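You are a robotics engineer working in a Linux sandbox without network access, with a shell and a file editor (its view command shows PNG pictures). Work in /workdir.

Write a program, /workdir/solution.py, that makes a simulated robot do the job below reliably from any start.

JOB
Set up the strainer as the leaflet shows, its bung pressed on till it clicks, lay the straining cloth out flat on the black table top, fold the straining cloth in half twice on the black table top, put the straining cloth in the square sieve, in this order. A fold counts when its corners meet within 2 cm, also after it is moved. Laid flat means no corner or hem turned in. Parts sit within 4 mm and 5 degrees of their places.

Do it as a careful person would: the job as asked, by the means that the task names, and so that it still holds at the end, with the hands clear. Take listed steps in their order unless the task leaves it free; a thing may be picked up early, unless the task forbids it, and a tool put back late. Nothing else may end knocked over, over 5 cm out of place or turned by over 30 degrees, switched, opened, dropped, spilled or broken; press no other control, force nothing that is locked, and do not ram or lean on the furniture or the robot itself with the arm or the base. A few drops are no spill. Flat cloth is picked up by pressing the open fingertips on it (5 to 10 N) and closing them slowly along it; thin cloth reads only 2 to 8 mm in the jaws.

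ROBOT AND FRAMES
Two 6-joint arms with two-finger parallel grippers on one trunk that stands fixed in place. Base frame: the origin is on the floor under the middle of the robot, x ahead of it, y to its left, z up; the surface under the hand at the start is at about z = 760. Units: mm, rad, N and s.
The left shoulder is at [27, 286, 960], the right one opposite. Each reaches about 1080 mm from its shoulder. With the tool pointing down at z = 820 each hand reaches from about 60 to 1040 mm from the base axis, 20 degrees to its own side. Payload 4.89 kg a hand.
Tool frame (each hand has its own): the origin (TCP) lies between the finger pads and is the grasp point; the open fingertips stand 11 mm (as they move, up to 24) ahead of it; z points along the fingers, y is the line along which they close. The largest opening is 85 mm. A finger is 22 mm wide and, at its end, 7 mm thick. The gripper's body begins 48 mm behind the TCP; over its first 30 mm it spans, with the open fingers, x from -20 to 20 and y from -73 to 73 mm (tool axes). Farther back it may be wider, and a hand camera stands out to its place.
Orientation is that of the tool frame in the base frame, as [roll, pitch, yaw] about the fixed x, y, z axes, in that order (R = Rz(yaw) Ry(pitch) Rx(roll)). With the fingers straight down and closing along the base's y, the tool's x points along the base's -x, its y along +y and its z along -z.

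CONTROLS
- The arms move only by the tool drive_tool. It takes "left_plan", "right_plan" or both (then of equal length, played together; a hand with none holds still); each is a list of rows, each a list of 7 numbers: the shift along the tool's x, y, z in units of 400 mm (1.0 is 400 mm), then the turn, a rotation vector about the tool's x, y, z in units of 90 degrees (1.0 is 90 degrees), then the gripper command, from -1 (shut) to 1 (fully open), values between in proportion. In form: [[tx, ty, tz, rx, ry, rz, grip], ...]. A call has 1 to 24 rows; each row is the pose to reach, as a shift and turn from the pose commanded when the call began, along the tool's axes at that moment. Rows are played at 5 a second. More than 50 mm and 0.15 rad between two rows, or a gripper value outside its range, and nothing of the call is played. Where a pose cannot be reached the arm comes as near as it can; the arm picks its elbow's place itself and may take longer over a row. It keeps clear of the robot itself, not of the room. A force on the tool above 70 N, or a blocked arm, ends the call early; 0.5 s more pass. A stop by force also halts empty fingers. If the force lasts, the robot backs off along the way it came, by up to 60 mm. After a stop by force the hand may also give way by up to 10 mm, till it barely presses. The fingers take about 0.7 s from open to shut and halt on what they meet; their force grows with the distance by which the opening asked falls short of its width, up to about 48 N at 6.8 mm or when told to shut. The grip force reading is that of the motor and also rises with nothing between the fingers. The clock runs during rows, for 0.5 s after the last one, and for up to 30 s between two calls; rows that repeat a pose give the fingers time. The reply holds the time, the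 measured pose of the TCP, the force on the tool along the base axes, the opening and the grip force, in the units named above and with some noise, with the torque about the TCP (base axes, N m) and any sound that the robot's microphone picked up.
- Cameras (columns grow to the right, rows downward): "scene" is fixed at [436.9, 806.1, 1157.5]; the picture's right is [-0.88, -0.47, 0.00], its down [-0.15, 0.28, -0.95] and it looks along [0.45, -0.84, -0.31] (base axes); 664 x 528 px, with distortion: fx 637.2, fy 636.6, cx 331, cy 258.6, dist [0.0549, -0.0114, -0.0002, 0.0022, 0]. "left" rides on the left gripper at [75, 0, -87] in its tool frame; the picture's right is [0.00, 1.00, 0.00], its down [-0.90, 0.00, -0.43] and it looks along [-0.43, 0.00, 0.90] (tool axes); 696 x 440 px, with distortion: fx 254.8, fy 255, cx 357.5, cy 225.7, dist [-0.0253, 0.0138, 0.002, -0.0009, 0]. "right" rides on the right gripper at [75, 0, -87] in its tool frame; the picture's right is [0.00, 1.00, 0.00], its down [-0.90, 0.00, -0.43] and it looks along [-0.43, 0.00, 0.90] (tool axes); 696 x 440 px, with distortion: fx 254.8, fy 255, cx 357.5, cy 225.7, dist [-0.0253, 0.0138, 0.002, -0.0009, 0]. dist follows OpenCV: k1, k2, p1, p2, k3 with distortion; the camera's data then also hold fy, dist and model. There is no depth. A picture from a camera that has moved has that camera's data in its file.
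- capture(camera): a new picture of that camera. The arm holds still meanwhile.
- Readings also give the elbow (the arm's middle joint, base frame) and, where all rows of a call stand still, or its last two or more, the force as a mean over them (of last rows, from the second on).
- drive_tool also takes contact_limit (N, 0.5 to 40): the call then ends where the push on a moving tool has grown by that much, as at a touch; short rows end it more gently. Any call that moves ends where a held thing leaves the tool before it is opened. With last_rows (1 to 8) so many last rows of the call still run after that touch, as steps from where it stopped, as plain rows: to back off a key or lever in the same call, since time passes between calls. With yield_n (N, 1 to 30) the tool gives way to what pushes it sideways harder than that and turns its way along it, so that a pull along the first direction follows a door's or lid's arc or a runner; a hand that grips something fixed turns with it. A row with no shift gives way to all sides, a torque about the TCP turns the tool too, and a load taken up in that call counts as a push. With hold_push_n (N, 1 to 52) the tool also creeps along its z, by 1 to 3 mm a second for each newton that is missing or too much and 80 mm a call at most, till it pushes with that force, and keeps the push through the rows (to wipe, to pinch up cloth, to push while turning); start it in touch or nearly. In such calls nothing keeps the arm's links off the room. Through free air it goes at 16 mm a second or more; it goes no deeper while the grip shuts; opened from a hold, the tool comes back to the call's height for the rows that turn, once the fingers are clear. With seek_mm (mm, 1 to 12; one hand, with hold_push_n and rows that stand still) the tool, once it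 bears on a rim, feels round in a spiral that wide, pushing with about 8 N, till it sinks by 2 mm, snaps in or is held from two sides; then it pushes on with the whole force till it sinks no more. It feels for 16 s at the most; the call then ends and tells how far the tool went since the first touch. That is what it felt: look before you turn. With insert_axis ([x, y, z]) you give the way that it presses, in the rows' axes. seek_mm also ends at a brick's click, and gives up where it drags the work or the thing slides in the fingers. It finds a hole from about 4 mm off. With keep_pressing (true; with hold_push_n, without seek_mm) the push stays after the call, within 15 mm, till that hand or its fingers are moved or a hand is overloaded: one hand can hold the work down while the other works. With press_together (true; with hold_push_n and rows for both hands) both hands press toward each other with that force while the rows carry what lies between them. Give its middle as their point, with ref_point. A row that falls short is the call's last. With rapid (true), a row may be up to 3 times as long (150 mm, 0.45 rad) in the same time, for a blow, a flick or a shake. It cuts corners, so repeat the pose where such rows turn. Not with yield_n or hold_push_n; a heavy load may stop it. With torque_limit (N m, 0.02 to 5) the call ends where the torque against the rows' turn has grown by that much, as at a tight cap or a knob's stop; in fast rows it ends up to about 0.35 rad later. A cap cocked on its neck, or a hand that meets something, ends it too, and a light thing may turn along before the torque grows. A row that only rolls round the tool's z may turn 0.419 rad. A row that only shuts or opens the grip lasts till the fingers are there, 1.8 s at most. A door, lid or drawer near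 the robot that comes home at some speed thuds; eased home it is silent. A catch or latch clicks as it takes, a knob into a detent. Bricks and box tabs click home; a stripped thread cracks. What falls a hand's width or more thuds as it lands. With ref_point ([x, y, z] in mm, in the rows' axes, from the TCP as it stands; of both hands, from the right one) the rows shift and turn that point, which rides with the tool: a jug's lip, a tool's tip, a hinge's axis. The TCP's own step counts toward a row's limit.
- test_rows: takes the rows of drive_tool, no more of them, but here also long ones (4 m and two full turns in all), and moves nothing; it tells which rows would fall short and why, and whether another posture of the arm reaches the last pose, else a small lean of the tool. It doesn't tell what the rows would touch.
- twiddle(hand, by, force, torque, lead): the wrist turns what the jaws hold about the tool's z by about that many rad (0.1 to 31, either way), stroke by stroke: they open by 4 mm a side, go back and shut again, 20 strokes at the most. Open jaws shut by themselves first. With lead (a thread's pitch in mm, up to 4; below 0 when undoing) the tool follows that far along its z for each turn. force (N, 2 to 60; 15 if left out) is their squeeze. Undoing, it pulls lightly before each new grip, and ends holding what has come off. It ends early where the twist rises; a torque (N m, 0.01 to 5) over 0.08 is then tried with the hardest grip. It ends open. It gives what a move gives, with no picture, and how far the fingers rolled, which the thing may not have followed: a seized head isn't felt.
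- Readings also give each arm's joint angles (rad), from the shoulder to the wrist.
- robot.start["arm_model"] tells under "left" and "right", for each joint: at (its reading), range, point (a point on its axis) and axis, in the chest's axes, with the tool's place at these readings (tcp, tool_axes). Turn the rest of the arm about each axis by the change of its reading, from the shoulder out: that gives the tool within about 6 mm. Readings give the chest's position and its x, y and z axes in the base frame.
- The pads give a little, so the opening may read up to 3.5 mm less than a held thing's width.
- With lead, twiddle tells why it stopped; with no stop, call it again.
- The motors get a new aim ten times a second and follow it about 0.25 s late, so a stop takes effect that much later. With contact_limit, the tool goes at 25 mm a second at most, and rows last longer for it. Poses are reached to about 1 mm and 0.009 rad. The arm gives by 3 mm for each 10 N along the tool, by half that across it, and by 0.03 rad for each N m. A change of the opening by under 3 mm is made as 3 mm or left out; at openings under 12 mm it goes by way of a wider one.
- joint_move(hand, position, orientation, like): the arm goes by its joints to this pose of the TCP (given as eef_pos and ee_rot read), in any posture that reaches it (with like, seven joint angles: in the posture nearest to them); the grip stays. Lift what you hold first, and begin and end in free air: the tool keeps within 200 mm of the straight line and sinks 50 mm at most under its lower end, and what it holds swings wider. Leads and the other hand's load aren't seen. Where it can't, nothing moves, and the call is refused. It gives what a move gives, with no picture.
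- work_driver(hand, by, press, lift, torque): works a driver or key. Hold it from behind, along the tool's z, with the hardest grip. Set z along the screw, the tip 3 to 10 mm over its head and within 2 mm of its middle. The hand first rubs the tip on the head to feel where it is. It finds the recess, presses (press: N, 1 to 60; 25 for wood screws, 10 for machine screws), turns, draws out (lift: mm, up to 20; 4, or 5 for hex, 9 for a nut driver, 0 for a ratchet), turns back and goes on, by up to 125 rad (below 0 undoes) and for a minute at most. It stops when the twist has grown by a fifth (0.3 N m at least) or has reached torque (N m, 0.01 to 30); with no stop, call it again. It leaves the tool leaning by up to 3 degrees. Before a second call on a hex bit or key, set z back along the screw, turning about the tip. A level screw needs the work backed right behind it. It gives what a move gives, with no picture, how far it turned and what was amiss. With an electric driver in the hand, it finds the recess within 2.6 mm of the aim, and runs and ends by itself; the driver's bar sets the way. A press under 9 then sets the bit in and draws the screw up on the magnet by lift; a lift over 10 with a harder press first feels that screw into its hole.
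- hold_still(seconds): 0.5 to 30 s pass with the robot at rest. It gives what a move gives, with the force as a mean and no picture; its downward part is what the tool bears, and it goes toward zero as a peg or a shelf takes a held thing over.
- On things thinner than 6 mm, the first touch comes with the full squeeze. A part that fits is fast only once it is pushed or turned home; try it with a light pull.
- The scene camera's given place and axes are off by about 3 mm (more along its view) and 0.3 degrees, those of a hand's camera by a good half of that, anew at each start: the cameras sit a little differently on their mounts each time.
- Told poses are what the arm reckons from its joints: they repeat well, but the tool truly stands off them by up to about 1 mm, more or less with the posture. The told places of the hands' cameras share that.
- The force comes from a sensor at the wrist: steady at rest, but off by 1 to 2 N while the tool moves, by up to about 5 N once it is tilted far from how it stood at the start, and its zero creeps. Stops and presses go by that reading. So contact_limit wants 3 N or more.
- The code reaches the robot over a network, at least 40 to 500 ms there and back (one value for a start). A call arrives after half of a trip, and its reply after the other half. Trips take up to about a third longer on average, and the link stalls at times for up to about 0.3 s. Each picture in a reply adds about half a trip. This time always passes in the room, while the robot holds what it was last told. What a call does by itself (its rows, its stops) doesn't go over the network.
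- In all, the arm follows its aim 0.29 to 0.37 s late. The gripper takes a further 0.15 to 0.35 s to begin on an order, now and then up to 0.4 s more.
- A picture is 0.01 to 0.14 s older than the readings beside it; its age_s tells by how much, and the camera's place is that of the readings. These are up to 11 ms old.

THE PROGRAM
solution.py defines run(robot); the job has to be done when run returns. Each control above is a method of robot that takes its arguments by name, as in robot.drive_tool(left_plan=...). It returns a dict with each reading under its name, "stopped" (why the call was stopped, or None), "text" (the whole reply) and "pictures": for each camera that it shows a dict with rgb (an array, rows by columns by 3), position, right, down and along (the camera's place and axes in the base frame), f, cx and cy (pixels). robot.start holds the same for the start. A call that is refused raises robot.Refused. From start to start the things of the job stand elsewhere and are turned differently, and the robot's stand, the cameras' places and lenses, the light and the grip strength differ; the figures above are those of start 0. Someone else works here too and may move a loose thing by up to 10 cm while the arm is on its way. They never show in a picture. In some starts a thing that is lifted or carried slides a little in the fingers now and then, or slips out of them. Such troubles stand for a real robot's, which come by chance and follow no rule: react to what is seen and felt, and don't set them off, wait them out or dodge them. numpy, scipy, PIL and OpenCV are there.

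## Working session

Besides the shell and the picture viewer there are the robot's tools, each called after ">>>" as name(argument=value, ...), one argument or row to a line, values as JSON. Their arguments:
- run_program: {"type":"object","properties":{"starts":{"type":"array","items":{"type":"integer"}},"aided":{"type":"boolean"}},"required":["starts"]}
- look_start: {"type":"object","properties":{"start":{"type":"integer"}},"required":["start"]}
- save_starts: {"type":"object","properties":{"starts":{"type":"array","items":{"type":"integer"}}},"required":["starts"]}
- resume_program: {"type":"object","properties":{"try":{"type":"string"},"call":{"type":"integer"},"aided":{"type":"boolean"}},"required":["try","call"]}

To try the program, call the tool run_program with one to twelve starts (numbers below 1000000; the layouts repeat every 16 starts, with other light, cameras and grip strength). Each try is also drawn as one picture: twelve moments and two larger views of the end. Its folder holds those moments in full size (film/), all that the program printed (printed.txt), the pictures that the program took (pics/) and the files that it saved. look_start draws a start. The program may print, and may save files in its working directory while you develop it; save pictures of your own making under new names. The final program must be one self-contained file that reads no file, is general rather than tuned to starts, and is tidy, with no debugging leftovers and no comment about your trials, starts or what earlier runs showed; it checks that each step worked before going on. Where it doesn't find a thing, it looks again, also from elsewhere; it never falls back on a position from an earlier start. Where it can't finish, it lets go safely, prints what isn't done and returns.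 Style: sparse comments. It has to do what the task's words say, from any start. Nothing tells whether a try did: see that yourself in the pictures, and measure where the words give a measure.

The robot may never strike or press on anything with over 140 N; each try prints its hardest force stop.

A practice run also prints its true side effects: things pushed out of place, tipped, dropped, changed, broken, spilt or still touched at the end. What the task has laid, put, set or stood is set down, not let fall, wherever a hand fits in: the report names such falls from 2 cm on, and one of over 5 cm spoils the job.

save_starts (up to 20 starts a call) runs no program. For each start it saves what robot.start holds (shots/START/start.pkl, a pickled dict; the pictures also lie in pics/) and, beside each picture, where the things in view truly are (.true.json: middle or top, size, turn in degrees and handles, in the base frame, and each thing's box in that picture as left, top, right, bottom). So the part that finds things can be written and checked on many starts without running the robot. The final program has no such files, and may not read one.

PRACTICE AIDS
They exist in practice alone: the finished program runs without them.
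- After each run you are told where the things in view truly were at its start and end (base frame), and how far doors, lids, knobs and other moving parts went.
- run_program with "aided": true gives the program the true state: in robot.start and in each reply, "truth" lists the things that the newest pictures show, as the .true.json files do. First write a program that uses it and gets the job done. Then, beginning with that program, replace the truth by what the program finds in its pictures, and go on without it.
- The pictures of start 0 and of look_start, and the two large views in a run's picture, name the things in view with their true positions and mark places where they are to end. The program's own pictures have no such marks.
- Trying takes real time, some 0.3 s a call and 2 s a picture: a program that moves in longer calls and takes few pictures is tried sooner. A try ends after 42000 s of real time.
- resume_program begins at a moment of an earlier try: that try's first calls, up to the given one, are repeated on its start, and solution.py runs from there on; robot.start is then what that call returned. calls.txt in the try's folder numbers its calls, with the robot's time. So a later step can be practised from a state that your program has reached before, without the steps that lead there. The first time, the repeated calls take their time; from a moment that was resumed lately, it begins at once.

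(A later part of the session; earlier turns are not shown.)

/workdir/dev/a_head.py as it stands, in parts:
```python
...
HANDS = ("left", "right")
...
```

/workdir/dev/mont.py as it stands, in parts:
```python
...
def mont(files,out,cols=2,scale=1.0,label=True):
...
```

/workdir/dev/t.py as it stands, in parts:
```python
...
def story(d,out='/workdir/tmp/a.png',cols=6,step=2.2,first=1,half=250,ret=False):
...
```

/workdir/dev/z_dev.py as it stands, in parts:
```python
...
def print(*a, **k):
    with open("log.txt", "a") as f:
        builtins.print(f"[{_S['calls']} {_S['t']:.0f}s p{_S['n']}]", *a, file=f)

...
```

```bash
cd /workdir; for s in 1 3 5 11 12; do echo "=== $s"; sed -n '/done: the sieve/,$p' runs/041_start$s/log.txt | grep -v "truth\|would fall short\|File \|~~~\|^    " | cut -c1-250; done
```

```text
=== 1
[152 293s p46] done: the sieve
[155 297s p48] quad [[669.0, 13.0], [760.0, 140.0], [638.0, 209.0], [542.0, 137.0]] [156. 140. 120. 178.] [3. 1. 3. 8.] 57.3 0.281 0.0
[155 297s p48] corners [([547, 142], 0.23), ([579, 96], 0.0), ([617, 59], 0.06), ([675, 13], 0.03), ([720, 27], 0.0), ([769, 56], 0.02), ([765, 136], 0.05)] 0.0021748687095103124 90.04536073969129
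[155 297s p48] ACT cone
[162 318s p48] pinched [('left', 1.5)]
[172 347s p50] quad [[493.0, -7.0], [709.0, 5.0], [529.0, 231.0], [353.0, 235.0]] [217. 289. 176. 280.] [ 1.  3.  2. 14.] 61.3 0.563 0.0
[172 347s p50] corners [([490, -6], 0.31), ([707, 5], 0.86), ([660, 164], 0.02), ([361, 231], 0.06)] 0.1249059692935004 209.64286775509984
[172 347s p50] ACT pair [490.82  -6.75] [707.73   5.98]
[178 363s p50] pinched [('left', 7.5), ('right', 0.0)]
[178 363s p50] the cloth: the cloth isn't in the fingers
[192 393s p52] quad [[488.0, -10.0], [703.0, -1.0], [668.0, 160.0], [350.0, 229.0]] [215. 165. 326. 276.] [ 2.  1.  1. 16.] 38.7 0.577 0.0
[192 393s p52] corners [([479, -5], 0.43), ([702, -1], 0.84), ([666, 162], 0.02), ([362, 219], 0.01)] 0.20043841378898314 218.4319616580468
[192 393s p52] ACT pair [479.27  -5.94] [702.81  -1.61]
[198 415s p52] pinched [('right', 2.1), ('left', 0.0)]
[198 415s p52] the cloth: the cloth isn't in the fingers
[212 440s p54] quad [[481.0, 7.0], [694.0, -14.0], [670.0, 155.0], [352.0, 233.0]] [214. 171. 327. 260.] [ 1.  1.  2. 16.] 37.4 0.565 0.0
[212 440s p54] corners [([462, 10], 0.27), ([693, -13], 0.75), ([667, 157], 0.03), ([365, 222], 0.01)] 0.1478674449447632 222.25990242993473
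[212 440s p54] ACT pair [462.98  10.06] [693.71 -13.83]
[218 466s p54] pinched [('left', 2.1), ('right', 1.5)]
[221 475s p54] span 181.41915715894305 hang 300.0
[231 499s p57] quad [[344.0, 5.0], [643.0, 71.0], [639.0, 248.0], [356.0, 248.0]] [306. 177. 283. 243.] [1. 1. 6. 2.] 17.4 0.625 0.0
[231 499s p57] corners [([344, 4], 0.51), ([642, 70], 0.85), ([641, 240], 0.09), ([356, 252], 0.04)] 0.5237591264826722 298.1118881307205
[231 499s p57] ACT pair [344.96   4.38] [642.9  70.1]
[237 520s p57] pinched [('left', 0.0), ('right', 1.5)]
[237 520s p57] the cloth: the cloth isn't in the fingers
[254 550s p61] quad [[346.0, -1.0], [639.0, 64.0], [640.0, 248.0], [354.0, 249.0]] [300. 184. 286. 250.] [1. 1. 6. 3.] 13.1 0.642 0.0
[254 550s p61] corners [([346, 0], 0.73), ([640, 66], 0.81), ([641, 242], 0.1), ([357, 253], 0.18)] 0.6866556687061963 293.6114144145854
[254 550s p61] ACT pair [346.45  -0.99] [640.28  66.87]
[260 572s p61] pinched [('left', 1.5), ('right', 1.5)]
[263 582s p61] span 266.63044223129316 hang 300.0
[273 604s p64] quad [[359.0, -51.0], [643.0, -50.0], [627.0, 267.0], [354.0, 257.0]] [284. 317. 274. 308.] [1. 5. 4. 4.] 9.0 0.889 0.0
[273 604s p64] ACT smooth
[288 634s p66] quad [[364.0, -50.0], [654.0, -48.0], [640.0, 273.0], [357.0, 267.0]] [290. 321. 283. 318.] [3. 6. 4. 2.] 4.3 0.927 0.0
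[288 634s p66] ACT smooth
[303 663s p68] quad [[368.0, -44.0], [655.0, -41.0], [651.0, 282.0], [369.0, 270.0]] [287. 323. 282. 315.] [3. 4. 5. 2.] 6.8 0.902 0.0
[303 663s p68] ACT smooth
[315 687s p68] Traceback (most recent call last):
<run_path>.GiveUp: no success with the cloth

=== 3
[191 353s p56] done: the sieve
[194 356s p58] quad [[735.0, -101.0], [887.0, 16.0], [721.0, 130.0], [638.0, 73.0]] [192. 201. 101. 199.] [10.  1.  6.  3.] 57.3 0.326 0.0
[194 356s p58] corners [([704, -59], 0.06), ([749, -96], 0.0), ([792, -87], 0.0), ([858, -76], 0.01), ([889, 13], 0.8), ([716, 124], 0.01), ([639, 73], 0.86)] 0.10568212490203326 202.31519280165082
[194 356s p58] ACT pair [889.95  13.94] [639.95  73.21]
[201 390s p58] pinched [('right', 1.8), ('left', 0.0)]
[201 390s p58] the cloth: the cloth isn't in the fingers
[216 419s p60] quad [[597.0, -35.0], [745.0, -155.0], [748.0, 100.0], [650.0, 118.0]] [191. 255.  99. 163.] [19.  1.  9.  2.] 99.9 0.319 0.0
[216 419s p60] corners [([705, -164], 0.04), ([758, -157], 0.0), ([768, -97], 0.38), ([747, 90], 0.11), ([648, 119], 0.87)] 0.04703359177499254 190.16069136218556
[216 419s p60] ACT pair [768.45 -97.42] [648.94 119.41]
[222 444s p60] pinched [('right', 0.7), ('left', 0.0)]
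[222 444s p60] the cloth: the cloth isn't in the fingers
[236 470s p62] quad [[604.0, -51.0], [734.0, -168.0], [755.0, 90.0], [660.0, 124.0]] [174. 258. 101. 184.] [3. 4. 6. 2.] 75.2 0.338 0.0
[236 470s p62] corners [([686, -175], 0.11), ([747, -173], 0.01), ([757, -115], 0.35), ([752, 86], 0.1), ([658, 125], 0.86)] 0.053942389735938054 193.191908727274
[236 470s p62] ACT pair [ 757.16 -116.  ] [658.9  125.42]
[242 491s p62] pinched [('right', 1.8), ('left', 1.8)]
[244 501s p62] span 270.93030985544084 hang 300.0
[254 525s p65] quad [[436.0, -107.0], [742.0, -139.0], [762.0, 171.0], [458.0, 151.0]] [308. 311. 305. 259.] [1. 3. 4. 5.] 11.6 0.88 0.0
[254 525s p65] ACT smooth
[269 554s p67] quad [[436.0, -96.0], [740.0, -142.0], [757.0, 176.0], [450.0, 167.0]] [307. 319. 307. 264.] [3. 7. 9. 7.] 21.5 0.838 0.0
[269 554s p67] ACT smooth
[284 582s p69] quad [[436.0, -97.0], [744.0, -143.0], [756.0, 179.0], [451.0, 164.0]] [311. 321. 305. 261.] [2. 7. 9. 6.] 22.6 0.845 0.0
[284 582s p69] ACT smooth
[299 610s p71] quad [[429.0, -91.0], [733.0, -131.0], [750.0, 189.0], [441.0, 174.0]] [306. 320. 310. 265.] [3. 3. 8. 7.] 22.3 0.85 0.0
[299 610s p71] corners [([430, -88], 0.85), ([731, -129], 0.75), ([746, 182], 0.78), ([444, 169], 0.71)] 0.7399246030541233 295.61832665995644
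[299 610s p71] ACT pair [430.31 -88.84] [ 731.39 -129.33]
[305 635s p71] pinched [('left', 0.0), ('right', 1.8)]
[305 635s p71] the cloth: the cloth isn't in the fingers
[322 663s p75] quad [[487.0, -128.0], [726.0, -179.0], [781.0, 117.0], [462.0, 137.0]] [244. 301. 319. 266.] [2. 7. 6. 9.] 34.0 0.743 0.0
[322 663s p75] corners [([485, -130], 0.83), ([681, -157], 0.0), ([722, -170], 0.17), ([777, 113], 0.77), ([466, 130], 0.74)] 0.6802509170665971 254.82638421450707
[322 663s p75] ACT pair [ 485.53 -130.49] [466.73 130.8 ]
[328 680s p75] pinched [('right', 0.0), ('left', 2.1)]
[328 680s p75] the cloth: the cloth isn't in the fingers
[342 703s p77] quad [[472.0, -124.0], [726.0, -176.0], [764.0, 138.0], [450.0, 123.0]] [260. 316. 314. 249.] [1. 8. 8. 7.] 23.5 0.75 0.0
[342 703s p77] corners [([471, -125], 0.87), ([681, -160], 0.0), ([722, -168], 0.22), ([761, 131], 0.81), ([455, 120], 0.27)] 0.2897876582543766 298.3912869365687
[342 703s p77] ACT pair [761.73 131.05] [455.16 120.37]
[348 729s p77] pinched [('left', 0.0), ('right', 1.8)]
[348 729s p77] the cloth: the cloth isn't in the fingers
[359 750s p77] Traceback (most recent call last):
<run_path>.GiveUp: no success with the cloth

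=== 5
[180 317s p52] done: the sieve
[183 320s p54] quad [[766.0, -132.0], [881.0, -108.0], [803.0, 77.0], [647.0, 36.0]] [117. 201. 161. 206.] [ 1. 16.  5.  4.] 77.1 0.35 0.0
[183 320s p54] corners [([610, -47], 0.88), ([775, -138], 0.06), ([816, -127], 0.06), ([863, -102], 0.0), ([850, -10], 0.01), ([803, 73], 0.22)] 0.046336533920036775 120.49610773584536
[183 320s p54] ACT pair [610.16 -47.07] [803.61  73.06]
[189 344s p54] pinched [('right', 0.0), ('left', 2.0)]
[189 344s p54] the cloth: the cloth isn't in the fingers
[203 369s p56] quad [[761.0, -131.0], [872.0, -103.0], [736.0, 117.0], [604.0, -60.0]] [115. 259. 222. 172.] [ 1. 17.  4.  0.] 31.4 0.38 0.0
[203 369s p56] corners [([603, -62], 0.8), ([778, -138], 0.03), ([819, -127], 0.07), ([848, -101], 0.0), ([738, 115], 0.68)] 0.18158442977091319 174.34071326705222
[203 369s p56] ACT pair [603.25 -62.71] [738.59 115.22]
[209 392s p56] pinched [('right', 0.8), ('left', 2.4)]
[209 392s p56] the cloth: the cloth isn't in the fingers
[223 415s p58] quad [[760.0, -130.0], [872.0, -98.0], [732.0, 120.0], [598.0, -62.0]] [117. 260. 226. 175.] [ 1. 14.  3.  2.] 31.2 0.397 0.0
[223 415s p58] corners [([596, -64], 0.62), ([779, -139], 0.03), ([818, -127], 0.08), ([848, -99], 0.01), ([729, 118], 0.53)] 0.13228677492258917 216.22735865777594
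[223 415s p58] ACT pair [596.16 -64.32] [729.95 118.04]
[229 434s p58] pinched [('right', 1.6), ('left', 2.8)]
[229 434s p58] the cloth: the cloth isn't in the fingers
[232 438s p58]    >> stopped in row 6 (left hand): the held thing left the tool; the commanded pose is now the measured one
[232 438s p58] while setting the cloth down: stopped in row 6 (left hand): the held thing left the tool; the commanded pose is now the measured one
[240 448s p60] quad [[587.0, -84.0], [802.0, -121.0], [888.0, -7.0], [657.0, 182.0]] [218. 142. 298. 274.] [2. 1. 1. 8.] 29.6 0.566 0.0
[240 448s p60] corners [([585, -85], 0.8), ([749, -120], 0.0), ([807, -119], 0.12), ([887, -8], 0.89), ([728, 133], 0.0), ([658, 175], 0.57), ([608, 112], 0.0)] 0.5991489399444994 194.59381870133086
[240 448s p60] ACT pair [887.52  -8.14] [658.69 175.02]
[247 466s p60] pinched [('right', 2.0), ('left', 2.0)]
[248 470s p60]    >> right hand out of reach, approached as far as the arm can: row 9 (row 9: joint 3 at its end (1 is at the shoulder); short by 20.0 mm and 0.0 rad)
[248 470s p60] the cloth: the right hand can't get there
[260 493s p62] quad [[782.0, -108.0], [866.0, -24.0], [597.0, 131.0], [548.0, 51.0]] [119. 311.  94. 284.] [5. 6. 2. 1.] 18.7 0.329 0.0
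[260 493s p62] corners [([548, 51], 0.59), ([782, -106], 0.25), ([862, -27], 0.5), ([596, 128], 0.41)] 0.22408324470455385 300.54593625339714
[260 493s p62] ACT pair [862.13 -27.66] [596.07 128.95]
[267 508s p62] pinched [('right', 1.2), ('left', 1.2)]
[270 520s p62] span 369.9724811037107 hang 300.0
[280 544s p65] quad [[591.0, -224.0], [722.0, -196.0], [747.0, 171.0], [475.0, 26.0]] [134. 368. 308. 275.] [1. 1. 4. 2.] 46.1 0.77 0.0
[280 544s p65] corners [([591, -226], 0.69), ([717, -202], 0.08), ([744, 171], 0.33), ([473, 27], 0.8)] 0.6510995088831403 272.87629017400906
[280 544s p65] ACT pair [ 591.92 -226.16] [473.31  27.66]
[286 563s p65] pinched [('right', 2.0), ('left', 0.0)]
[286 563s p65] the cloth: the cloth isn't in the fingers
[300 586s p67] quad [[577.0, -196.0], [732.0, -135.0], [741.0, 172.0], [469.0, 21.0]] [167. 306. 311. 242.] [0. 3. 3. 1.] 47.4 0.732 0.0
[300 586s p67] corners [([563, -193], 0.14), ([693, -192], 0.01), ([785, 64], 0.01), ([742, 171], 0.38), ([468, 22], 0.88)] 0.41471110942732486 299.79474344887257
[300 586s p67] ACT pair [742.12 171.25] [468.65  22.29]
[306 601s p67] pinched [('left', 1.6), ('right', 0.0)]
[306 601s p67] the cloth: the cloth isn't in the fingers
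[323 629s p71] quad [[582.0, -205.0], [716.0, -172.0], [758.0, 106.0], [471.0, 34.0]] [138. 282. 296. 264.] [ 1.  5. 10.  1.] 32.0 0.698 0.0
[323 629s p71] corners [([569, -205], 0.13), ([696, -191], 0.02), ([785, 80], 0.11), ([743, 114], 0.1), ([470, 34], 0.87)] 0.16790969719869542 243.1156427269261
[323 629s p71] ACT pair [ 569.95 -205.58] [470.11  34.55]
[329 648s p71] pinched [('right', 2.4), ('left', 1.2)]
[329 648s p71] the cloth: the cloth isn't in the fingers
[342 668s p73] quad [[535.0, -251.0], [675.0, -202.0], [745.0, 111.0], [484.0, 3.0]] [149. 320. 282. 259.] [13.  2.  1. 16.] 59.3 0.661 0.0
[342 668s p73] corners [([527, -236], 0.01), ([673, -200], 0.01), ([784, 9], 0.08), ([748, 111], 0.76), ([486, -36], 0.02)] 0.022515982025191356 243.82303894202687
[342 668s p73] ACT hem [748.2  111.41] [518.18  30.52]
[348 683s p73] pinched [('left', 1.6), ('right', 1.6)]
[350 691s p73] span 195.25605335856582 hang 300.0
[357 710s p74] Traceback (most recent call last):
<run_path>.GiveUp: no success with the cloth

=== 11
[178 326s p52] done: the sieve
[181 330s p54] quad [[642.0, 38.0], [710.0, 48.0], [756.0, 233.0], [585.0, 254.0]] [ 68. 191. 172. 224.] [14.  1.  2.  2.] 69.1 0.353 0.050397877984084884
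[181 330s p54] corners [([586, 252], 0.3), ([624, 82], 0.01), ([665, 41], 0.01), ([715, 50], 0.0), ([773, 92], 0.03), ([653, 277], 0.0)] 0.009951605668392205 147.98563607815655
[181 330s p54] ACT hem [586.68 252.04] [630.61 110.73]
[187 357s p54] pinched [('left', 2.2), ('right', 2.5)]
[189 366s p54] span 115.83209025931724 hang 300.0
[199 390s p57] quad [[440.0, -120.0], [645.0, -29.0], [612.0, 121.0], [388.0, 144.0]] [224. 154. 225. 268.] [3. 5. 3. 1.] 71.3 0.57 0.0
[199 390s p57] corners [([353, -34], 0.0), ([438, -117], 0.14), ([641, -28], 0.65), ([602, 26], 0.01), ([610, 119], 0.91), ([383, 141], 0.08)] 0.06430068638868565 220.30109724171805
[199 390s p57] ACT pair [610.94 119.61] [383.99 141.76]
[204 396s p57]    >> right hand out of reach, approached as far as the arm can: row 18 (row 18: the arm would meet the other arm; short by 11.0 mm and 0.035 rad)
[204 396s p57] the cloth: the right hand can't get there
[211 405s p59] quad [[439.0, -118.0], [645.0, -30.0], [612.0, 121.0], [388.0, 143.0]] [224. 155. 226. 267.] [4. 5. 2. 1.] 70.1 0.571 0.0
[211 405s p59] corners [([351, -31], 0.02), ([441, -116], 0.16), ([641, -28], 0.65), ([605, 26], 0.0), ([610, 120], 0.92), ([384, 143], 0.29), ([348, 3], 0.0)] 0.1582612902759217 221.29717030351517
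[211 405s p59] ACT pair [610.96 120.56] [384.18 143.07]
[220 434s p59] pinched [('left', 1.4), ('right', 2.2)]
[223 444s p59] span 207.95630376860484 hang 300.0
[233 466s p62] quad [[341.0, -54.0], [603.0, -127.0], [657.0, 176.0], [365.0, 194.0]] [272. 307. 293. 250.] [13.  9.  2.  1.] 26.0 0.825 0.0
[233 466s p62] corners [([348, -45], 0.03), ([400, -68], 0.0), ([520, -98], 0.0), ([596, -122], 0.6), ([656, 175], 0.92), ([364, 192], 0.82)] 0.8622092972543552 284.86358463407254
[233 466s p62] ACT pair [656.62 175.24] [364.33 192.83]
[239 495s p62] pinched [('left', 0.0), ('right', 1.4)]
[239 495s p62] the cloth: the cloth isn't in the fingers
[253 520s p64] quad [[342.0, -53.0], [624.0, -119.0], [661.0, 178.0], [363.0, 202.0]] [290. 300. 299. 256.] [13. 10.  1.  3.] 18.4 0.867 0.0
[253 520s p64] corners [([348, -43], 0.04), ([401, -68], 0.0), ([528, -103], 0.01), ([605, -118], 0.07), ([665, 177], 0.45), ([363, 199], 0.77)] 0.4215708847143878 240.43422092398555
[253 520s p64] ACT pair [665.28 177.16] [363.88 199.22]
[259 546s p64] pinched [('left', 1.4), ('right', 1.4)]
[262 556s p64] span 273.2781107846432 hang 300.0
[272 578s p67] quad [[358.0, -91.0], [669.0, -83.0], [661.0, 232.0], [360.0, 220.0]] [311. 316. 302. 311.] [1. 3. 2. 3.] 5.4 0.991 0.0
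[272 578s p67] ACT fold 1
[278 611s p67] pinched [('right', 2.5), ('left', 2.2)]
[278 611s p67] the cloth: the cloth isn't in the fingers
[281 615s p67]    >> stopped in row 5 (right hand): the held thing left the tool; the commanded pose is now the measured one
[281 615s p67] while setting the cloth down: stopped in row 5 (right hand): the held thing left the tool; the commanded pose is now the measured one
[289 626s p69] quad [[458.0, -114.0], [576.0, -104.0], [654.0, 196.0], [379.0, 182.0]] [118. 310. 275. 306.] [1. 1. 3. 1.] 38.2 0.666 0.0
[289 626s p69] corners [([459, -116], 0.7), ([573, -106], 0.36), ([652, 194], 0.88), ([511, 225], 0.0), ([381, 181], 0.37)] 0.39255610514976297 269.8020016533684
[289 626s p69] ACT pair [ 573.62 -106.44] [652.39 194.48]
[295 648s p69] pinched [('right', 1.1), ('left', 1.4)]
[297 659s p69] span 377.0358031527692 hang 300.0
[307 684s p72] quad [[584.0, -139.0], [696.0, -58.0], [685.0, 294.0], [414.0, 125.0]] [139. 352. 320. 314.] [ 2.  1. 20.  4.] 30.6 0.696 0.0
[307 684s p72] corners [([583, -138], 0.76), ([697, -55], 0.31), ([675, 278], 0.12), ([418, 125], 0.26)] 0.2661869638138488 305.27834884826956
[307 684s p72] ACT pair [ 583.99 -138.34] [418.95 125.67]
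[313 698s p72] pinched [('right', 1.4), ('left', 0.0)]
[313 698s p72] the cloth: the cloth isn't in the fingers
[327 723s p74] quad [[508.0, -28.0], [686.0, -42.0], [668.0, 302.0], [409.0, 110.0]] [179. 345. 323. 170.] [ 3. 12. 17.  1.] 16.1 0.582 0.0
[327 723s p74] corners [([512, -28], 0.02), ([686, -27], 0.06), ([658, 290], 0.16), ([407, 112], 0.66)] 0.15988961315448363 297.86034316606134
[327 723s p74] ACT pair [658.61 290.4 ] [407.2 112.9]
[333 740s p74] pinched [('left', 2.2), ('right', 0.0)]
[333 740s p74] the cloth: the cloth isn't in the fingers
[344 762s p74] Traceback (most recent call last):
<run_path>.GiveUp: no success with the cloth

=== 12
[189 331s p56] done: the sieve
[192 334s p58] quad [[667.0, -25.0], [799.0, 8.0], [670.0, 174.0], [608.0, 143.0]] [136. 210.  69. 178.] [1. 2. 2. 2.] 43.7 0.241 0.0
[192 334s p58] corners [([658, 17], 0.0), ([674, -35], 0.14), ([742, -50], 0.01), ([764, -45], 0.02), ([798, 11], 0.01), ([670, 173], 0.32), ([609, 143], 0.6)] 0.009937993084098956 116.47535191067428
[192 334s p58] ACT hem [609.26 143.25] [665.81  41.43]
[195 340s p58]    >> left hand out of reach, approached as far as the arm can: row 1 (row 1: the arm would meet the other arm; short by 13.0 mm and 0.017 rad) | right hand out of reach, approached as far as the arm can: row 1 (row 1: the arm would me
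[195 340s p58] the cloth: stopped in row 1 (left hand): the arm was blocked (hand on the other arm); the commanded pose is now the measured one
[196 342s p58]    >> stops so far: 1
[197 343s p58]    >> stops so far: 1
[198 344s p58]    >> stops so far: 1
[199 345s p58]    >> stops so far: 1
[200 350s p58]    >> stops so far: 1
[202 350s p60] quad [[667.0, -25.0], [799.0, 8.0], [670.0, 173.0], [607.0, 144.0]] [136. 210.  69. 179.] [2. 1. 2. 3.] 43.1 0.24 0.0
[202 350s p60] corners [([658, 17], 0.0), ([674, -33], 0.06), ([740, -50], 0.0), ([768, -42], 0.01), ([798, 10], 0.01), ([670, 171], 0.25), ([609, 143], 0.59)] 0.010051222209841856 115.57127379900865
[202 350s p60] ACT hem [609.24 143.7 ] [664.85  42.39]
[204 355s p60]    >> stops so far: 1
[205 356s p60]    >> left hand out of reach, approached as far as the arm can: row 1 (row 1: the arm would meet the other arm; short by 13.0 mm and 0.017 rad) | right hand out of reach, approached as far as the arm can: row 1 (row 1: the arm would me
[205 356s p60] the cloth: stopped in row 1 (left hand): the arm was blocked (hand on the other arm); the commanded pose is now the measured one
[206 357s p60]    >> stops so far: 2
[207 358s p60]    >> stops so far: 2
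[208 359s p60]    >> stops so far: 2
[209 360s p60]    >> stops so far: 2
[210 365s p60]    >> stops so far: 2
[212 365s p62] quad [[668.0, -21.0], [800.0, 8.0], [670.0, 173.0], [608.0, 144.0]] [135. 210.  69. 175.] [2. 1. 3. 3.] 44.5 0.24 0.0
[212 365s p62] corners [([658, 18], 0.0), ([674, -34], 0.13), ([764, -45], 0.02), ([799, 10], 0.01), ([669, 172], 0.24), ([609, 143], 0.59)] 0.005763032498260174 117.99130375671913
[212 365s p62] ACT hem [609.87 143.78] [666.59  40.31]
[214 370s p62]    >> stops so far: 2
[215 371s p62]    >> left hand out of reach, approached as far as the arm can: row 1 (row 1: the arm would meet the other arm; short by 13.0 mm and 0.017 rad) | right hand out of reach, approached as far as the arm can: row 1 (row 1: the arm would me
[215 371s p62] the cloth: stopped in row 1 (left hand): the arm was blocked (hand on the other arm); the commanded pose is now the measured one
[216 372s p62]    >> stops so far: 3
[217 373s p62]    >> stops so far: 3
[218 374s p62]    >> stops so far: 3
[219 376s p62]    >> stops so far: 3
[220 380s p62]    >> stops so far: 3
[222 380s p64] quad [[667.0, -21.0], [799.0, 8.0], [670.0, 173.0], [608.0, 143.0]] [135. 210.  69. 175.] [1. 1. 2. 3.] 44.6 0.24 0.0
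[222 380s p64] corners [([658, 17], 0.0), ([674, -34], 0.15), ([765, -45], 0.02), ([798, 9], 0.01), ([669, 172], 0.27), ([609, 142], 0.61)] 0.005720787541837613 114.52327924409917
[222 380s p64] ACT hem [609.56 142.78] [665.13  42.64]
[224 386s p64]    >> stops so far: 3
[225 386s p64]    >> left hand out of reach, approached as far as the arm can: row 1 (row 1: the arm would meet the other arm; short by 13.0 mm and 0.017 rad) | right hand out of reach, approached as far as the arm can: row 1 (row 1: the arm would me
[225 386s p64] the cloth: stopped in row 1 (left hand): the arm was blocked (hand on the other arm); the commanded pose is now the measured one
[226 387s p64]    >> stops so far: 4
[227 388s p64]    >> stops so far: 4
[228 390s p64]    >> stops so far: 4
[229 391s p64]    >> stops so far: 4
[230 396s p64]    >> stops so far: 4
[232 396s p66] quad [[667.0, -24.0], [799.0, 7.0], [670.0, 174.0], [607.0, 143.0]] [136. 211.  70. 178.] [1. 1. 2. 3.] 43.2 0.241 0.0
[232 396s p66] corners [([657, 19], 0.0), ([673, -34], 0.12), ([762, -47], 0.02), ([799, 10], 0.01), ([670, 172], 0.29), ([609, 143], 0.61)] 0.005551558767446905 116.83686804649713
[232 396s p66] ACT hem [609.45 143.18] [665.58  40.71]
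[234 401s p66]    >> stops so far: 4
[235 402s p66]    >> left hand out of reach, approached as far as the arm can: row 1 (row 1: the arm would meet the other arm; short by 13.0 mm and 0.017 rad) | right hand out of reach, approached as far as the arm can: row 1 (row 1: the arm would me
[235 402s p66] the cloth: stopped in row 1 (left hand): the arm was blocked (hand on the other arm); the commanded pose is now the measured one
[236 403s p66]    >> stops so far: 5
[237 404s p66]    >> stops so far: 5
[238 405s p66]    >> stops so far: 5
[239 406s p66]    >> stops so far: 5
[240 411s p66]    >> stops so far: 5
[242 411s p68] quad [[667.0, -25.0], [799.0, 7.0], [671.0, 174.0], [608.0, 143.0]] [136. 210.  70. 179.] [1. 2. 2. 3.] 42.1 0.24 0.0
[242 411s p68] corners [([658, 23], 0.0), ([673, -35], 0.19), ([767, -43], 0.02), ([798, 10], 0.01), ([671, 172], 0.31), ([609, 143], 0.59)] 0.005558023270169181 115.98600281892789
[242 411s p68] ACT hem [609.27 143.19] [665.56  41.78]
[244 416s p68]    >> stops so far: 5
[245 417s p68]    >> left hand out of reach, approached as far as the arm can: row 1 (row 1: the arm would meet the other arm; short by 13.0 mm and 0.017 rad) | right hand out of reach, approached as far as the arm can: row 1 (row 1: the arm would me
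[245 417s p68] the cloth: stopped in row 1 (left hand): the arm was blocked (hand on the other arm); the commanded pose is now the measured one
[246 418s p68]    >> stops so far: 6
[247 419s p68]    >> stops so far: 6
[248 420s p68]    >> stops so far: 6
[249 421s p68]    >> stops so far: 6
[250 426s p68]    >> stops so far: 6
[252 426s p70] quad [[668.0, -21.0], [799.0, 8.0], [670.0, 173.0], [607.0, 143.0]] [135. 210.  69. 175.] [1. 1. 2. 2.] 44.4 0.24 0.0
[252 426s p70] corners [([657, 18], 0.0), ([674, -35], 0.13), ([765, -44], 0.02), ([798, 10], 0.0), ([670, 172], 0.3), ([608, 143], 0.59)] 0.005732018259255656 118.05977216047923
[252 426s p70] ACT hem [608.96 143.52] [666.18  40.26]
[254 431s p70]    >> stops so far: 6
[255 432s p70]    >> left hand out of reach, approached as far as the arm can: row 1 (row 1: the arm would meet the other arm; short by 13.0 mm and 0.017 rad) | right hand out of reach, approached as far as the arm can: row 1 (row 1: the arm would me
[255 432s p70] the cloth: stopped in row 1 (left hand): the arm was blocked (hand on the other arm); the commanded pose is now the measured one
[256 433s p70]    >> stops so far: 7
[257 434s p70]    >> stops so far: 7
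[258 435s p70]    >> stops so far: 7
[259 437s p70]    >> stops so far: 7
[260 441s p70]    >> stops so far: 7
[262 441s p72] quad [[668.0, -24.0], [799.0, 7.0], [670.0, 174.0], [607.0, 144.0]] [135. 211.  70. 178.] [1. 1. 3. 3.] 43.1 0.24 0.0
[262 441s p72] corners [([608, 142], 0.61), ([658, 18], 0.0), ([673, -34], 0.16), ([740, -50], 0.01), ([764, -45], 0.02), ([798, 10], 0.01), ([671, 172], 0.3)] 0.01129370287926917 115.79059213978877
[262 441s p72] ACT hem [608.9  142.87] [665.25  41.72]
[264 446s p72]    >> stops so far: 7
[265 447s p72]    >> left hand out of reach, approached as far as the arm can: row 1 (row 1: the arm would meet the other arm; short by 13.0 mm and 0.017 rad) | right hand out of reach, approached as far as the arm can: row 1 (row 1: the arm would me
[265 447s p72] the cloth: stopped in row 1 (left hand): the arm was blocked (hand on the other arm); the commanded pose is now the measured one
[266 448s p72]    >> stops so far: 8
[266 448s p72] Traceback (most recent call last):
<run_path>.Mishap: stopped in row 1 (left hand): the arm was blocked (hand on the other arm); the commanded pose is now the measured one

During handling of the above exception, another exception occurred:

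Traceback (most recent call last):
<run_path>.GiveUp: dev cap
```

```bash
cd /workdir; grep -v "would fall" runs/041_start13/log.txt | cut -c1-200 | sed -n 1,90p
```

```text
[15 25s p8] pan [719.01 371.84   1.28] [ 0.72 -0.57  0.08 -0.   -0.    0.  ] 0.9979959919839679 -6.283877789974213
[19 30s p10] bung [423.65 261.02 772.  ] [0. 0. 1.] [-295.36 -110.81   12.  ]
[25 42s p11] recheck [-0.1   0.02  0.  ] 1.0
[30 49s p11] touch [ 0.7  -0.52 -5.9 ] [ 0.7  0.6 -1.6]
[31 53s p11]    >> heard: snap
[31 53s p11] pushed [  0.7   -0.62 -13.  ] [-9.9 -0.8 44.6]
[37 61s p13] bung [719.16 371.73 778.51] [0. 0. 1.] [ 0.25 -0.13 18.51]
[37 61s p13] recheck [ 0.6 -0.2 -0. ] 1.0
[37 61s p13] done: the bung
[43 69s p16] bar [ 493.25 -307.58  780.55    1.66   -0.  ] 1.0
[45 73s p17] calibrated [ 493.25 -308.12  781.25    1.67   -0.  ] [-0.69 -0.17 -0.61  1.76 -1.42  4.96] 1.0
[59 98s p20] bar [477.67  -0.77 766.21   1.57  -0.  ] 1.0
[66 112s p22] recheck [-0.19  0.39  0.  ] 1.0
[66 112s p22] in hand [0.47 0.41 0.18] [-0.07  0.45] 1.0
[68 114s p23] recheck [-0.24  0.08 -0.  ] 1.0
[68 114s p23] in hand [0.4  0.13 0.2 ] [0.02 0.02] 1.0
[70 121s p23] insert 0 1.6 [ 0.44 -0.5   3.67] [ 0.3  0.2 -0.4] [-0.03  0.06  0.01]
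[71 122s p23]   down [0.83 0.65 0.77] [-1.3 -0.2  3.3] [0.09 0.24 0.04]
[79 133s p26] bar [ 539.25 -303.61  781.33    1.67    0.  ] 1.0
[84 142s p27]    >> stopped in row 2 (right hand): the held thing left the tool; the commanded pose is now the measured one
[84 142s p27] the bars: stopped in row 2 (right hand): the held thing left the tool; the commanded pose is now the measured one
[94 156s p30] bar [ 539.09 -304.36  781.82    1.68   -0.  ] 1.0
[108 183s p33] bar [476.86  -0.64 766.35   1.57  -0.  ] 0.9202898550724637
[115 196s p35] recheck [-0.23 -0.29 -0.  ] 0.99
[115 196s p35] in hand [-0.44 -0.84  0.05] [-0.06  1.02] 0.7674418604651163
[117 198s p36] recheck [-0.39  0.2   0.  ] 1.0
[117 198s p36] in hand [-0.4   0.15  0.6 ] [0.08 0.2 ] 0.7906976744186046
[119 205s p36] insert 0 1.6 [-0.6  -0.2  13.31] [-0.2  1.9 -0.5] [-0.28 -0.03  0.01]
[120 207s p36]   down [-0.93  0.54  1.71] [0.1 0.9 2. ] [-0.18 -0.18  0.01]
[128 217s p39] bar [ 584.91 -299.58  781.63    1.67   -0.  ] 1.0
[134 227s p40]    >> stopped in row 1 (right hand): the held thing left the tool; the commanded pose is now the measured one
[134 227s p40] the bars: stopped in row 1 (right hand): the held thing left the tool; the commanded pose is now the measured one
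[144 241s p43] bar [ 593.14 -296.6   781.71    1.65    0.  ] 0.8297101449275363
[157 275s p45] bar [485.18 -11.32 768.19   1.58  -0.02] 0.8659420289855072
[169 303s p47] bar [484.96  11.13 771.3    1.57   0.  ] 0.8369565217391305
[181 332s p49] bar [485.94  -9.82 768.36   1.59  -0.02] 0.8659420289855072
[193 361s p51] bar [483.97   7.25 770.91   1.57   0.  ] 0.8405797101449275
[205 390s p53] bar [483.37   1.11 771.84   1.57   0.  ] 0.8333333333333334
[217 418s p55] bar [484.94   5.21 770.65   1.58  -0.  ] 0.8442028985507246
[222 434s p55]    >> stopped in row 1 (left hand): the held thing left the tool; the commanded pose is now the measured one
[222 434s p55] the bars: stopped in row 1 (left hand): the held thing left the tool; the commanded pose is now the measured one
[232 450s p58] bar [484.23   1.15 771.29   1.57   0.  ] 0.8333333333333334
[244 478s p60] bar [485.4   -3.74 767.54   1.57  -0.01] 0.8514492753623188
[256 507s p62] bar [485.56  10.89 770.15   1.58   0.  ] 0.8333333333333334
[268 538s p64] bar [483.69  -4.05 771.5    1.57   0.  ] 0.8333333333333334
[280 566s p66] bar [484.96   4.71 771.03   1.57   0.  ] 0.8369565217391305
[292 595s p68] bar [483.74   1.24 770.23   1.56   0.  ] 0.8442028985507246
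[304 624s p70] bar [484.29   0.06 770.63   1.58  -0.  ] 0.8115942028985508
[312 646s p70] Traceback (most recent call last):
  File "solution.py", line 2201, in run
    main(Spy(robot))
    ~~~~^^^^^^^^^^^^
  File "solution.py", line 2209, in main
    job.set_up()
    ~~~~~~~~~~^^
  File "solution.py", line 1618, in set_up
    self.persist("the bars", self.fit_bars_step, 20)
    ~~~~~~~~~~~~^^^^^^^^^^^^^^^^^^^^^^^^^^^^^^^^^^^^
  File "solution.py", line 1096, in persist
    raise GiveUp(f"no success with {what}")
<run_path>.GiveUp: no success with the bars
```

```bash
cd /workdir; dev/py <<'E'
ims=[]
for s in (1,3):
    ims+=story(f'041_start{s}',ret=True,step=2.0)
mont(ims,'/workdir/tmp/a.png',6,1)
ims=[]
for s in (5,11):
    ims+=story(f'041_start{s}',ret=True,step=2.0)
mont(ims,'/workdir/tmp/b.png',6,1)
E
ls runs/041_start11; sed -n 275,281p runs/041_start11/calls.txt | cut -c1-400
```

```text
calls.txt
film
film.png
log.txt
meta.pkl
pics
printed.txt
solution.py
state.pkl
275 584.1 s drive_tool
276 585.9 s drive_tool
277 609.6 s drive_tool
278 610.6 s drive_tool
279 611.8 s hold_still
280 613.2 s drive_tool
281 615.1 s drive_tool
```

View /workdir/tmp/a.png

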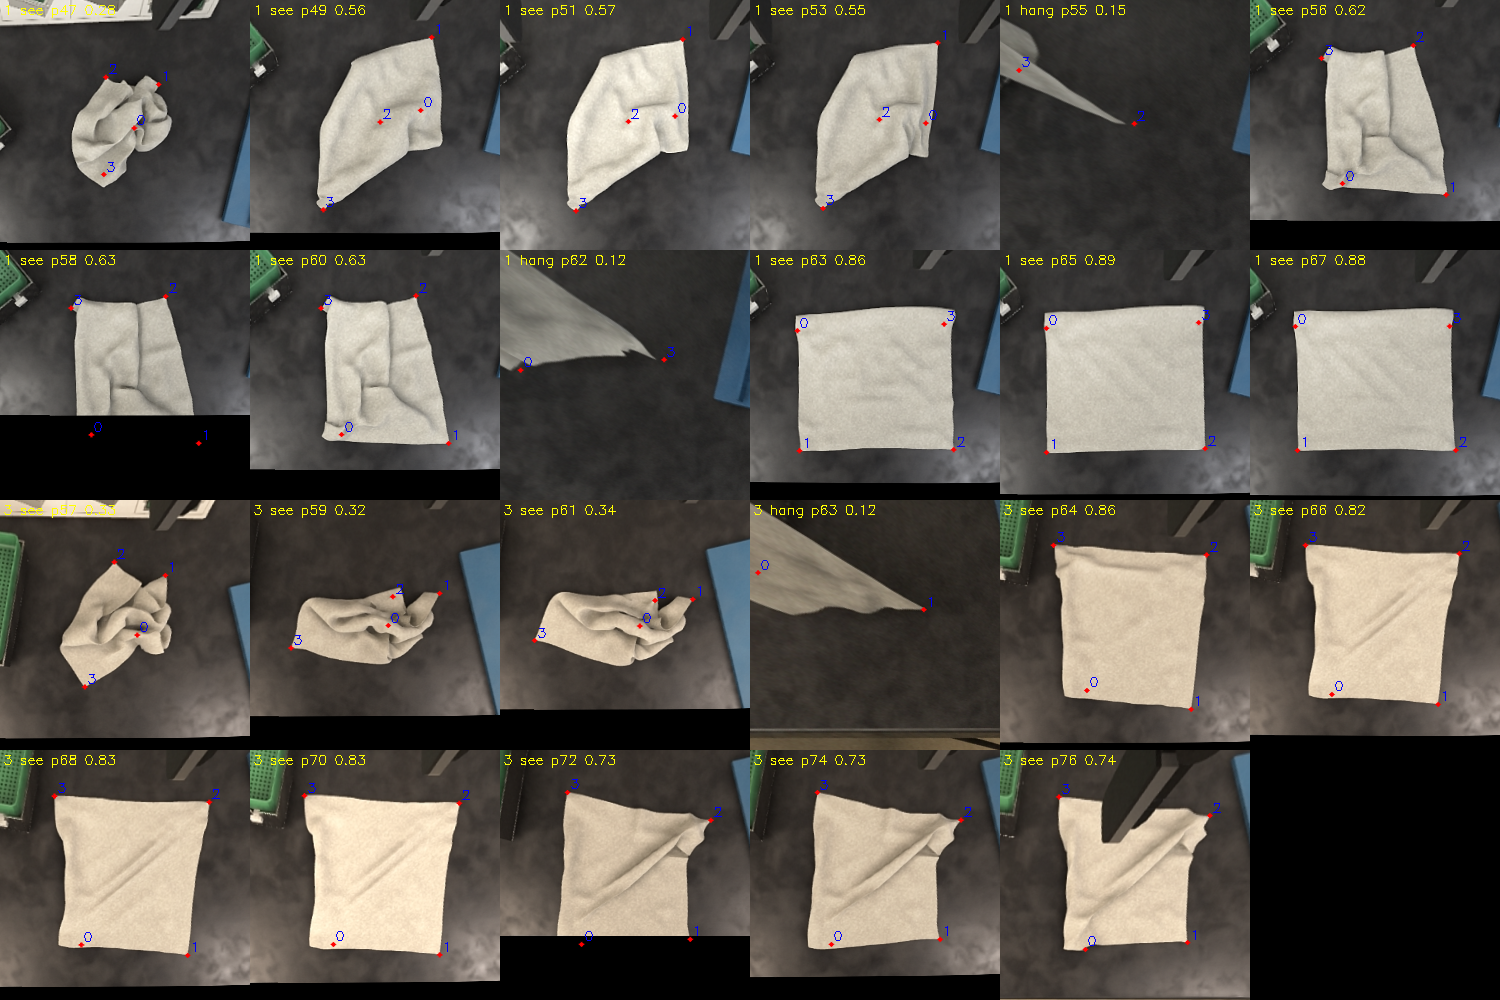

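View /workdir/tmp/b.png

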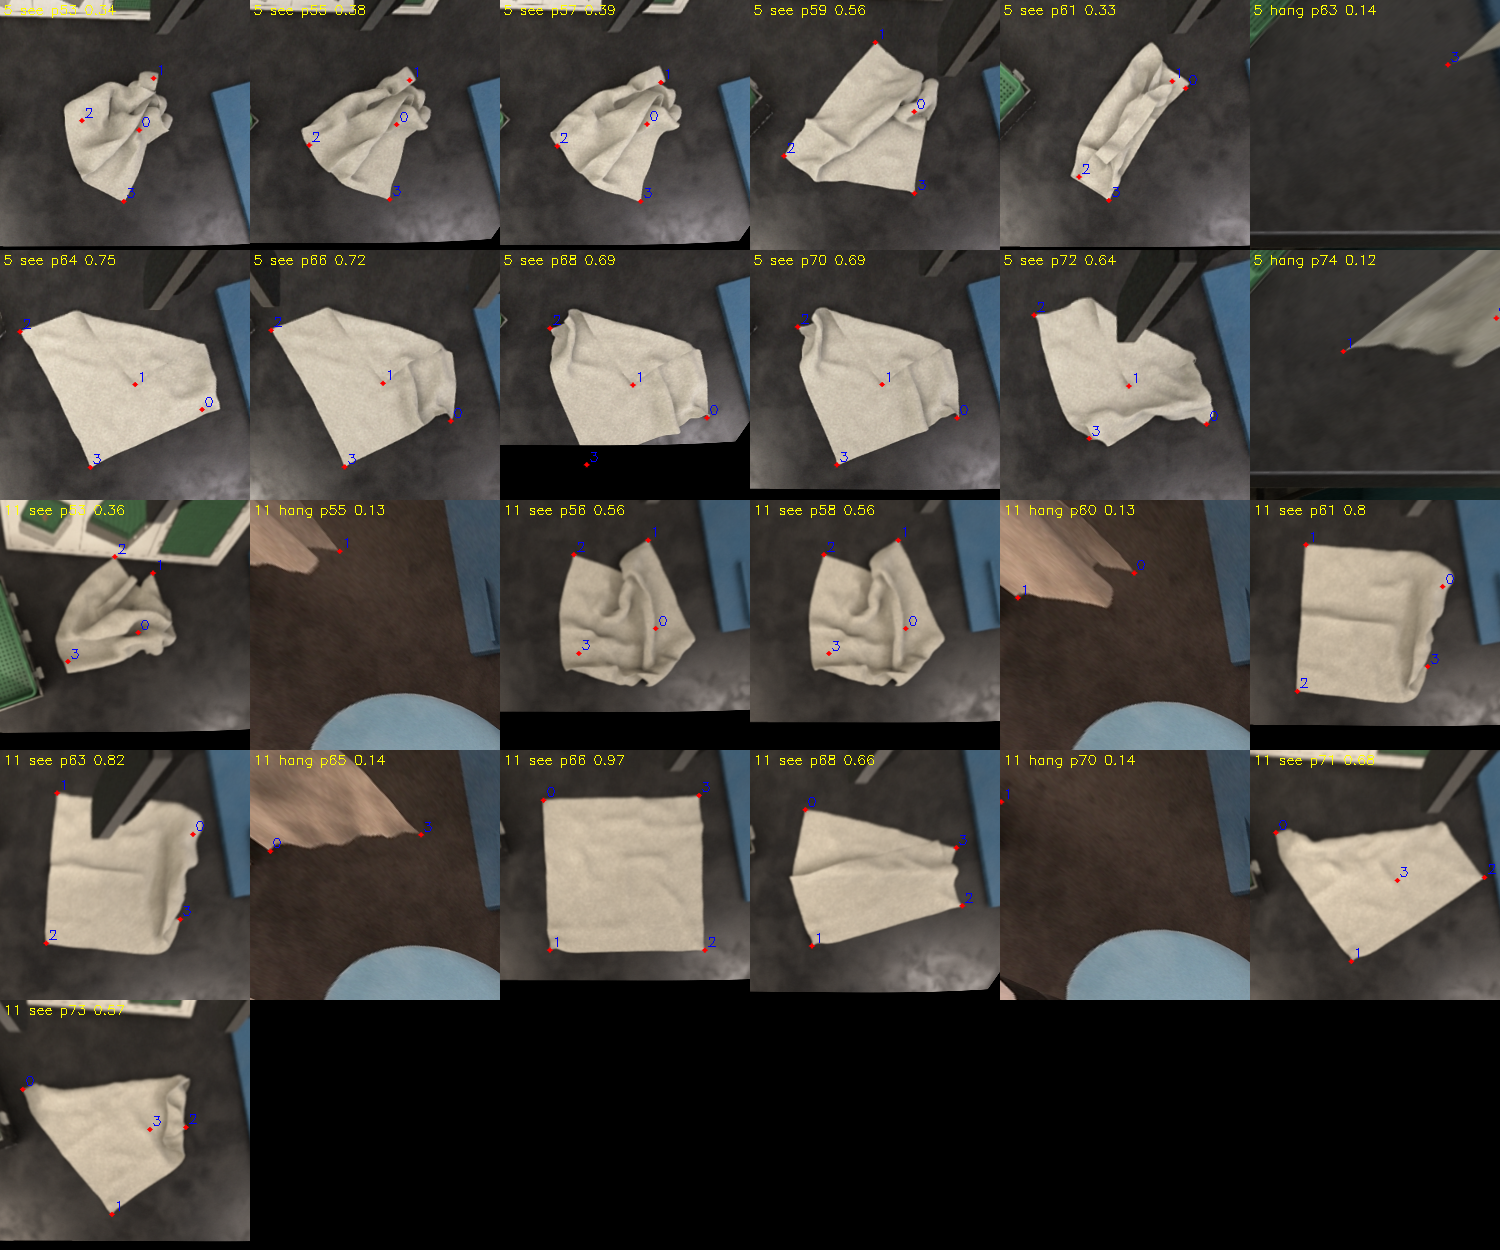

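```bash
cd /workdir; dev/py <<'E'
for s in (1,3,5,11):
    r=Run(f'041_start{s}')
    for m in r.meta:
        if m['tag']=='hang': print(s,[(m['now'][h+'_gripper_width'],m['now'][h+'_grasp_force']) for h in HANDS])
    T=[float(l.split()[1]) for l in open(r.d+'/calls.txt')]
    for l in open(r.d+'/log.txt'):
        if 'pinched' in l:
            n=int(l[1:].split()[0]);print('  ',l.strip(),np.diff(T[n-5:n]).round(1))
E
sed -n '/def pinch/,/def /p' dev/exp1.py
```

```text
1 [(2.1, 53.7), (1.5, 53.2)]
1 [(1.5, 53.7), (1.5, 53.7)]
   [162 318s p48] pinched [('left', 1.5)] [1.2 1.9 9.  1. ]
   [178 363s p50] pinched [('left', 7.5), ('right', 0.0)] [1.4 1.8 5.4 1. ]
   [198 415s p52] pinched [('right', 2.1), ('left', 0.0)] [ 1.2  1.9 10.6  1. ]
   [218 466s p54] pinched [('left', 2.1), ('right', 1.5)] [ 1.2  1.8 14.6  1.6]
   [237 520s p57] pinched [('left', 0.0), ('right', 1.5)] [ 1.3  1.8 10.4  1. ]
   [260 572s p61] pinched [('left', 1.5), ('right', 1.5)] [ 1.5  1.9 10.4  1. ]
3 [(2.1, 51.9), (1.8, 51.9)]
   [201 390s p58] pinched [('right', 1.8), ('left', 0.0)] [ 1.1  1.7 22.3  0.9]
   [222 444s p60] pinched [('right', 0.7), ('left', 0.0)] [ 1.1  1.8 14.9  0.9]
   [242 491s p62] pinched [('right', 1.8), ('left', 1.8)] [ 1.1  1.7 11.4  1. ]
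   [305 635s p71] pinched [('left', 0.0), ('right', 1.8)] [ 1.1  1.7 14.9  1.1]
   [328 680s p75] pinched [('right', 0.0), ('left', 2.1)] [1.1 1.7 9.9 1. ]
   [348 729s p77] pinched [('left', 0.0), ('right', 1.8)] [ 1.1  1.8 16.1  0.9]
5 [(1.2, 51.3), (1.2, 50.4)]
5 [(1.6, 50.9), (1.6, 50.8)]
   [189 344s p54] pinched [('right', 0.0), ('left', 2.0)] [ 1.1  1.7 15.4  0.9]
   [209 392s p56] pinched [('right', 0.8), ('left', 2.4)] [ 1.1  1.6 14.1  1.1]
   [229 434s p58] pinched [('right', 1.6), ('left', 2.8)] [ 1.   1.7 10.3  0.9]
   [247 466s p60] pinched [('right', 2.0), ('left', 2.0)] [1.1 1.7 6.8 0.9]
   [267 508s p62] pinched [('right', 1.2), ('left', 1.2)] [1.1 1.6 4.3 0.9]
   [286 563s p65] pinched [('right', 2.0), ('left', 0.0)] [ 1.1  1.7 10.4  1.6]
   [306 601s p67] pinched [('left', 1.6), ('right', 0.0)] [1.1 1.7 6.3 0.8]
   [329 648s p71] pinched [('right', 2.4), ('left', 1.2)] [ 1.   1.8 12.2  1.1]
   [348 683s p73] pinched [('left', 1.6), ('right', 1.6)] [1.1 1.7 4.9 0.9]
11 [(2.2, 58.7), (2.5, 15.7)]
11 [(1.4, 58.1), (2.2, 58.7)]
11 [(1.1, 57.8), (1.4, 58.7)]
11 [(1.4, 58.4), (0.7, 58.4)]
   [187 357s p54] pinched [('left', 2.2), ('right', 2.5)] [ 1.3  1.2 18.   0.9]
   [220 434s p59] pinched [('left', 1.4), ('right', 2.2)] [ 1.1  1.5 19.1  1. ]
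   [239 495s p62] pinched [('left', 0.0), ('right', 1.4)] [ 1.2  1.7 19.3  1. ]
   [259 546s p64] pinched [('left', 1.4), ('right', 1.4)] [ 1.2  1.8 15.6  0.9]
   [278 611s p67] pinched [('right', 2.5), ('left', 2.2)] [ 1.1  1.8 23.7  1. ]
   [295 648s p69] pinched [('right', 1.1), ('left', 1.4)] [ 1.2  1.7 11.8  0.9]
   [313 698s p72] pinched [('right', 1.4), ('left', 0.0)] [1.1 1.8 5.9 0.9]
   [333 740s p74] pinched [('left', 2.2), ('right', 0.0)] [1.2 1.7 7.5 1. ]
    def pinch(self, grips, drift=None, push=7, rate=4.0):
        a = self.arms
        a.move_all({h: [(self.touch_pose(q, R, g) - UP * 8, R)] for h, (q, R, g) in grips.items()}, 4.0, contact_limit=4)
        paths = {}
        for h, (q, R, g) in grips.items():
            p = a.pos(h)
            gs = [g] * 4 + list(np.arange(g - rate, 12.5, -rate)) + [self.shut] * 5
            d = np.zeros(3) if drift is None else drift[h]
            paths[h] = [(p + d * (g - x) / g + R[:, 0] * 0.3 * (k % 2) * (k < len(gs) - 2), R, x) for k, x in enumerate(gs)]
        a.play(paths, hold_push_n=push, insert_axis=(R.T @ -UP).tolist())
        for h in grips: print("pinch", h, a.pos(h), a.width(h), a.now[h + "_grasp_force"], a.force(h))
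        a.move_all({h: [(a.pos(h) + UP * 8,)] for h in grips})
        return all(a.width(h) > 0.3 for h in grips)

    def release(self, hands, g=30, spread=False):
```

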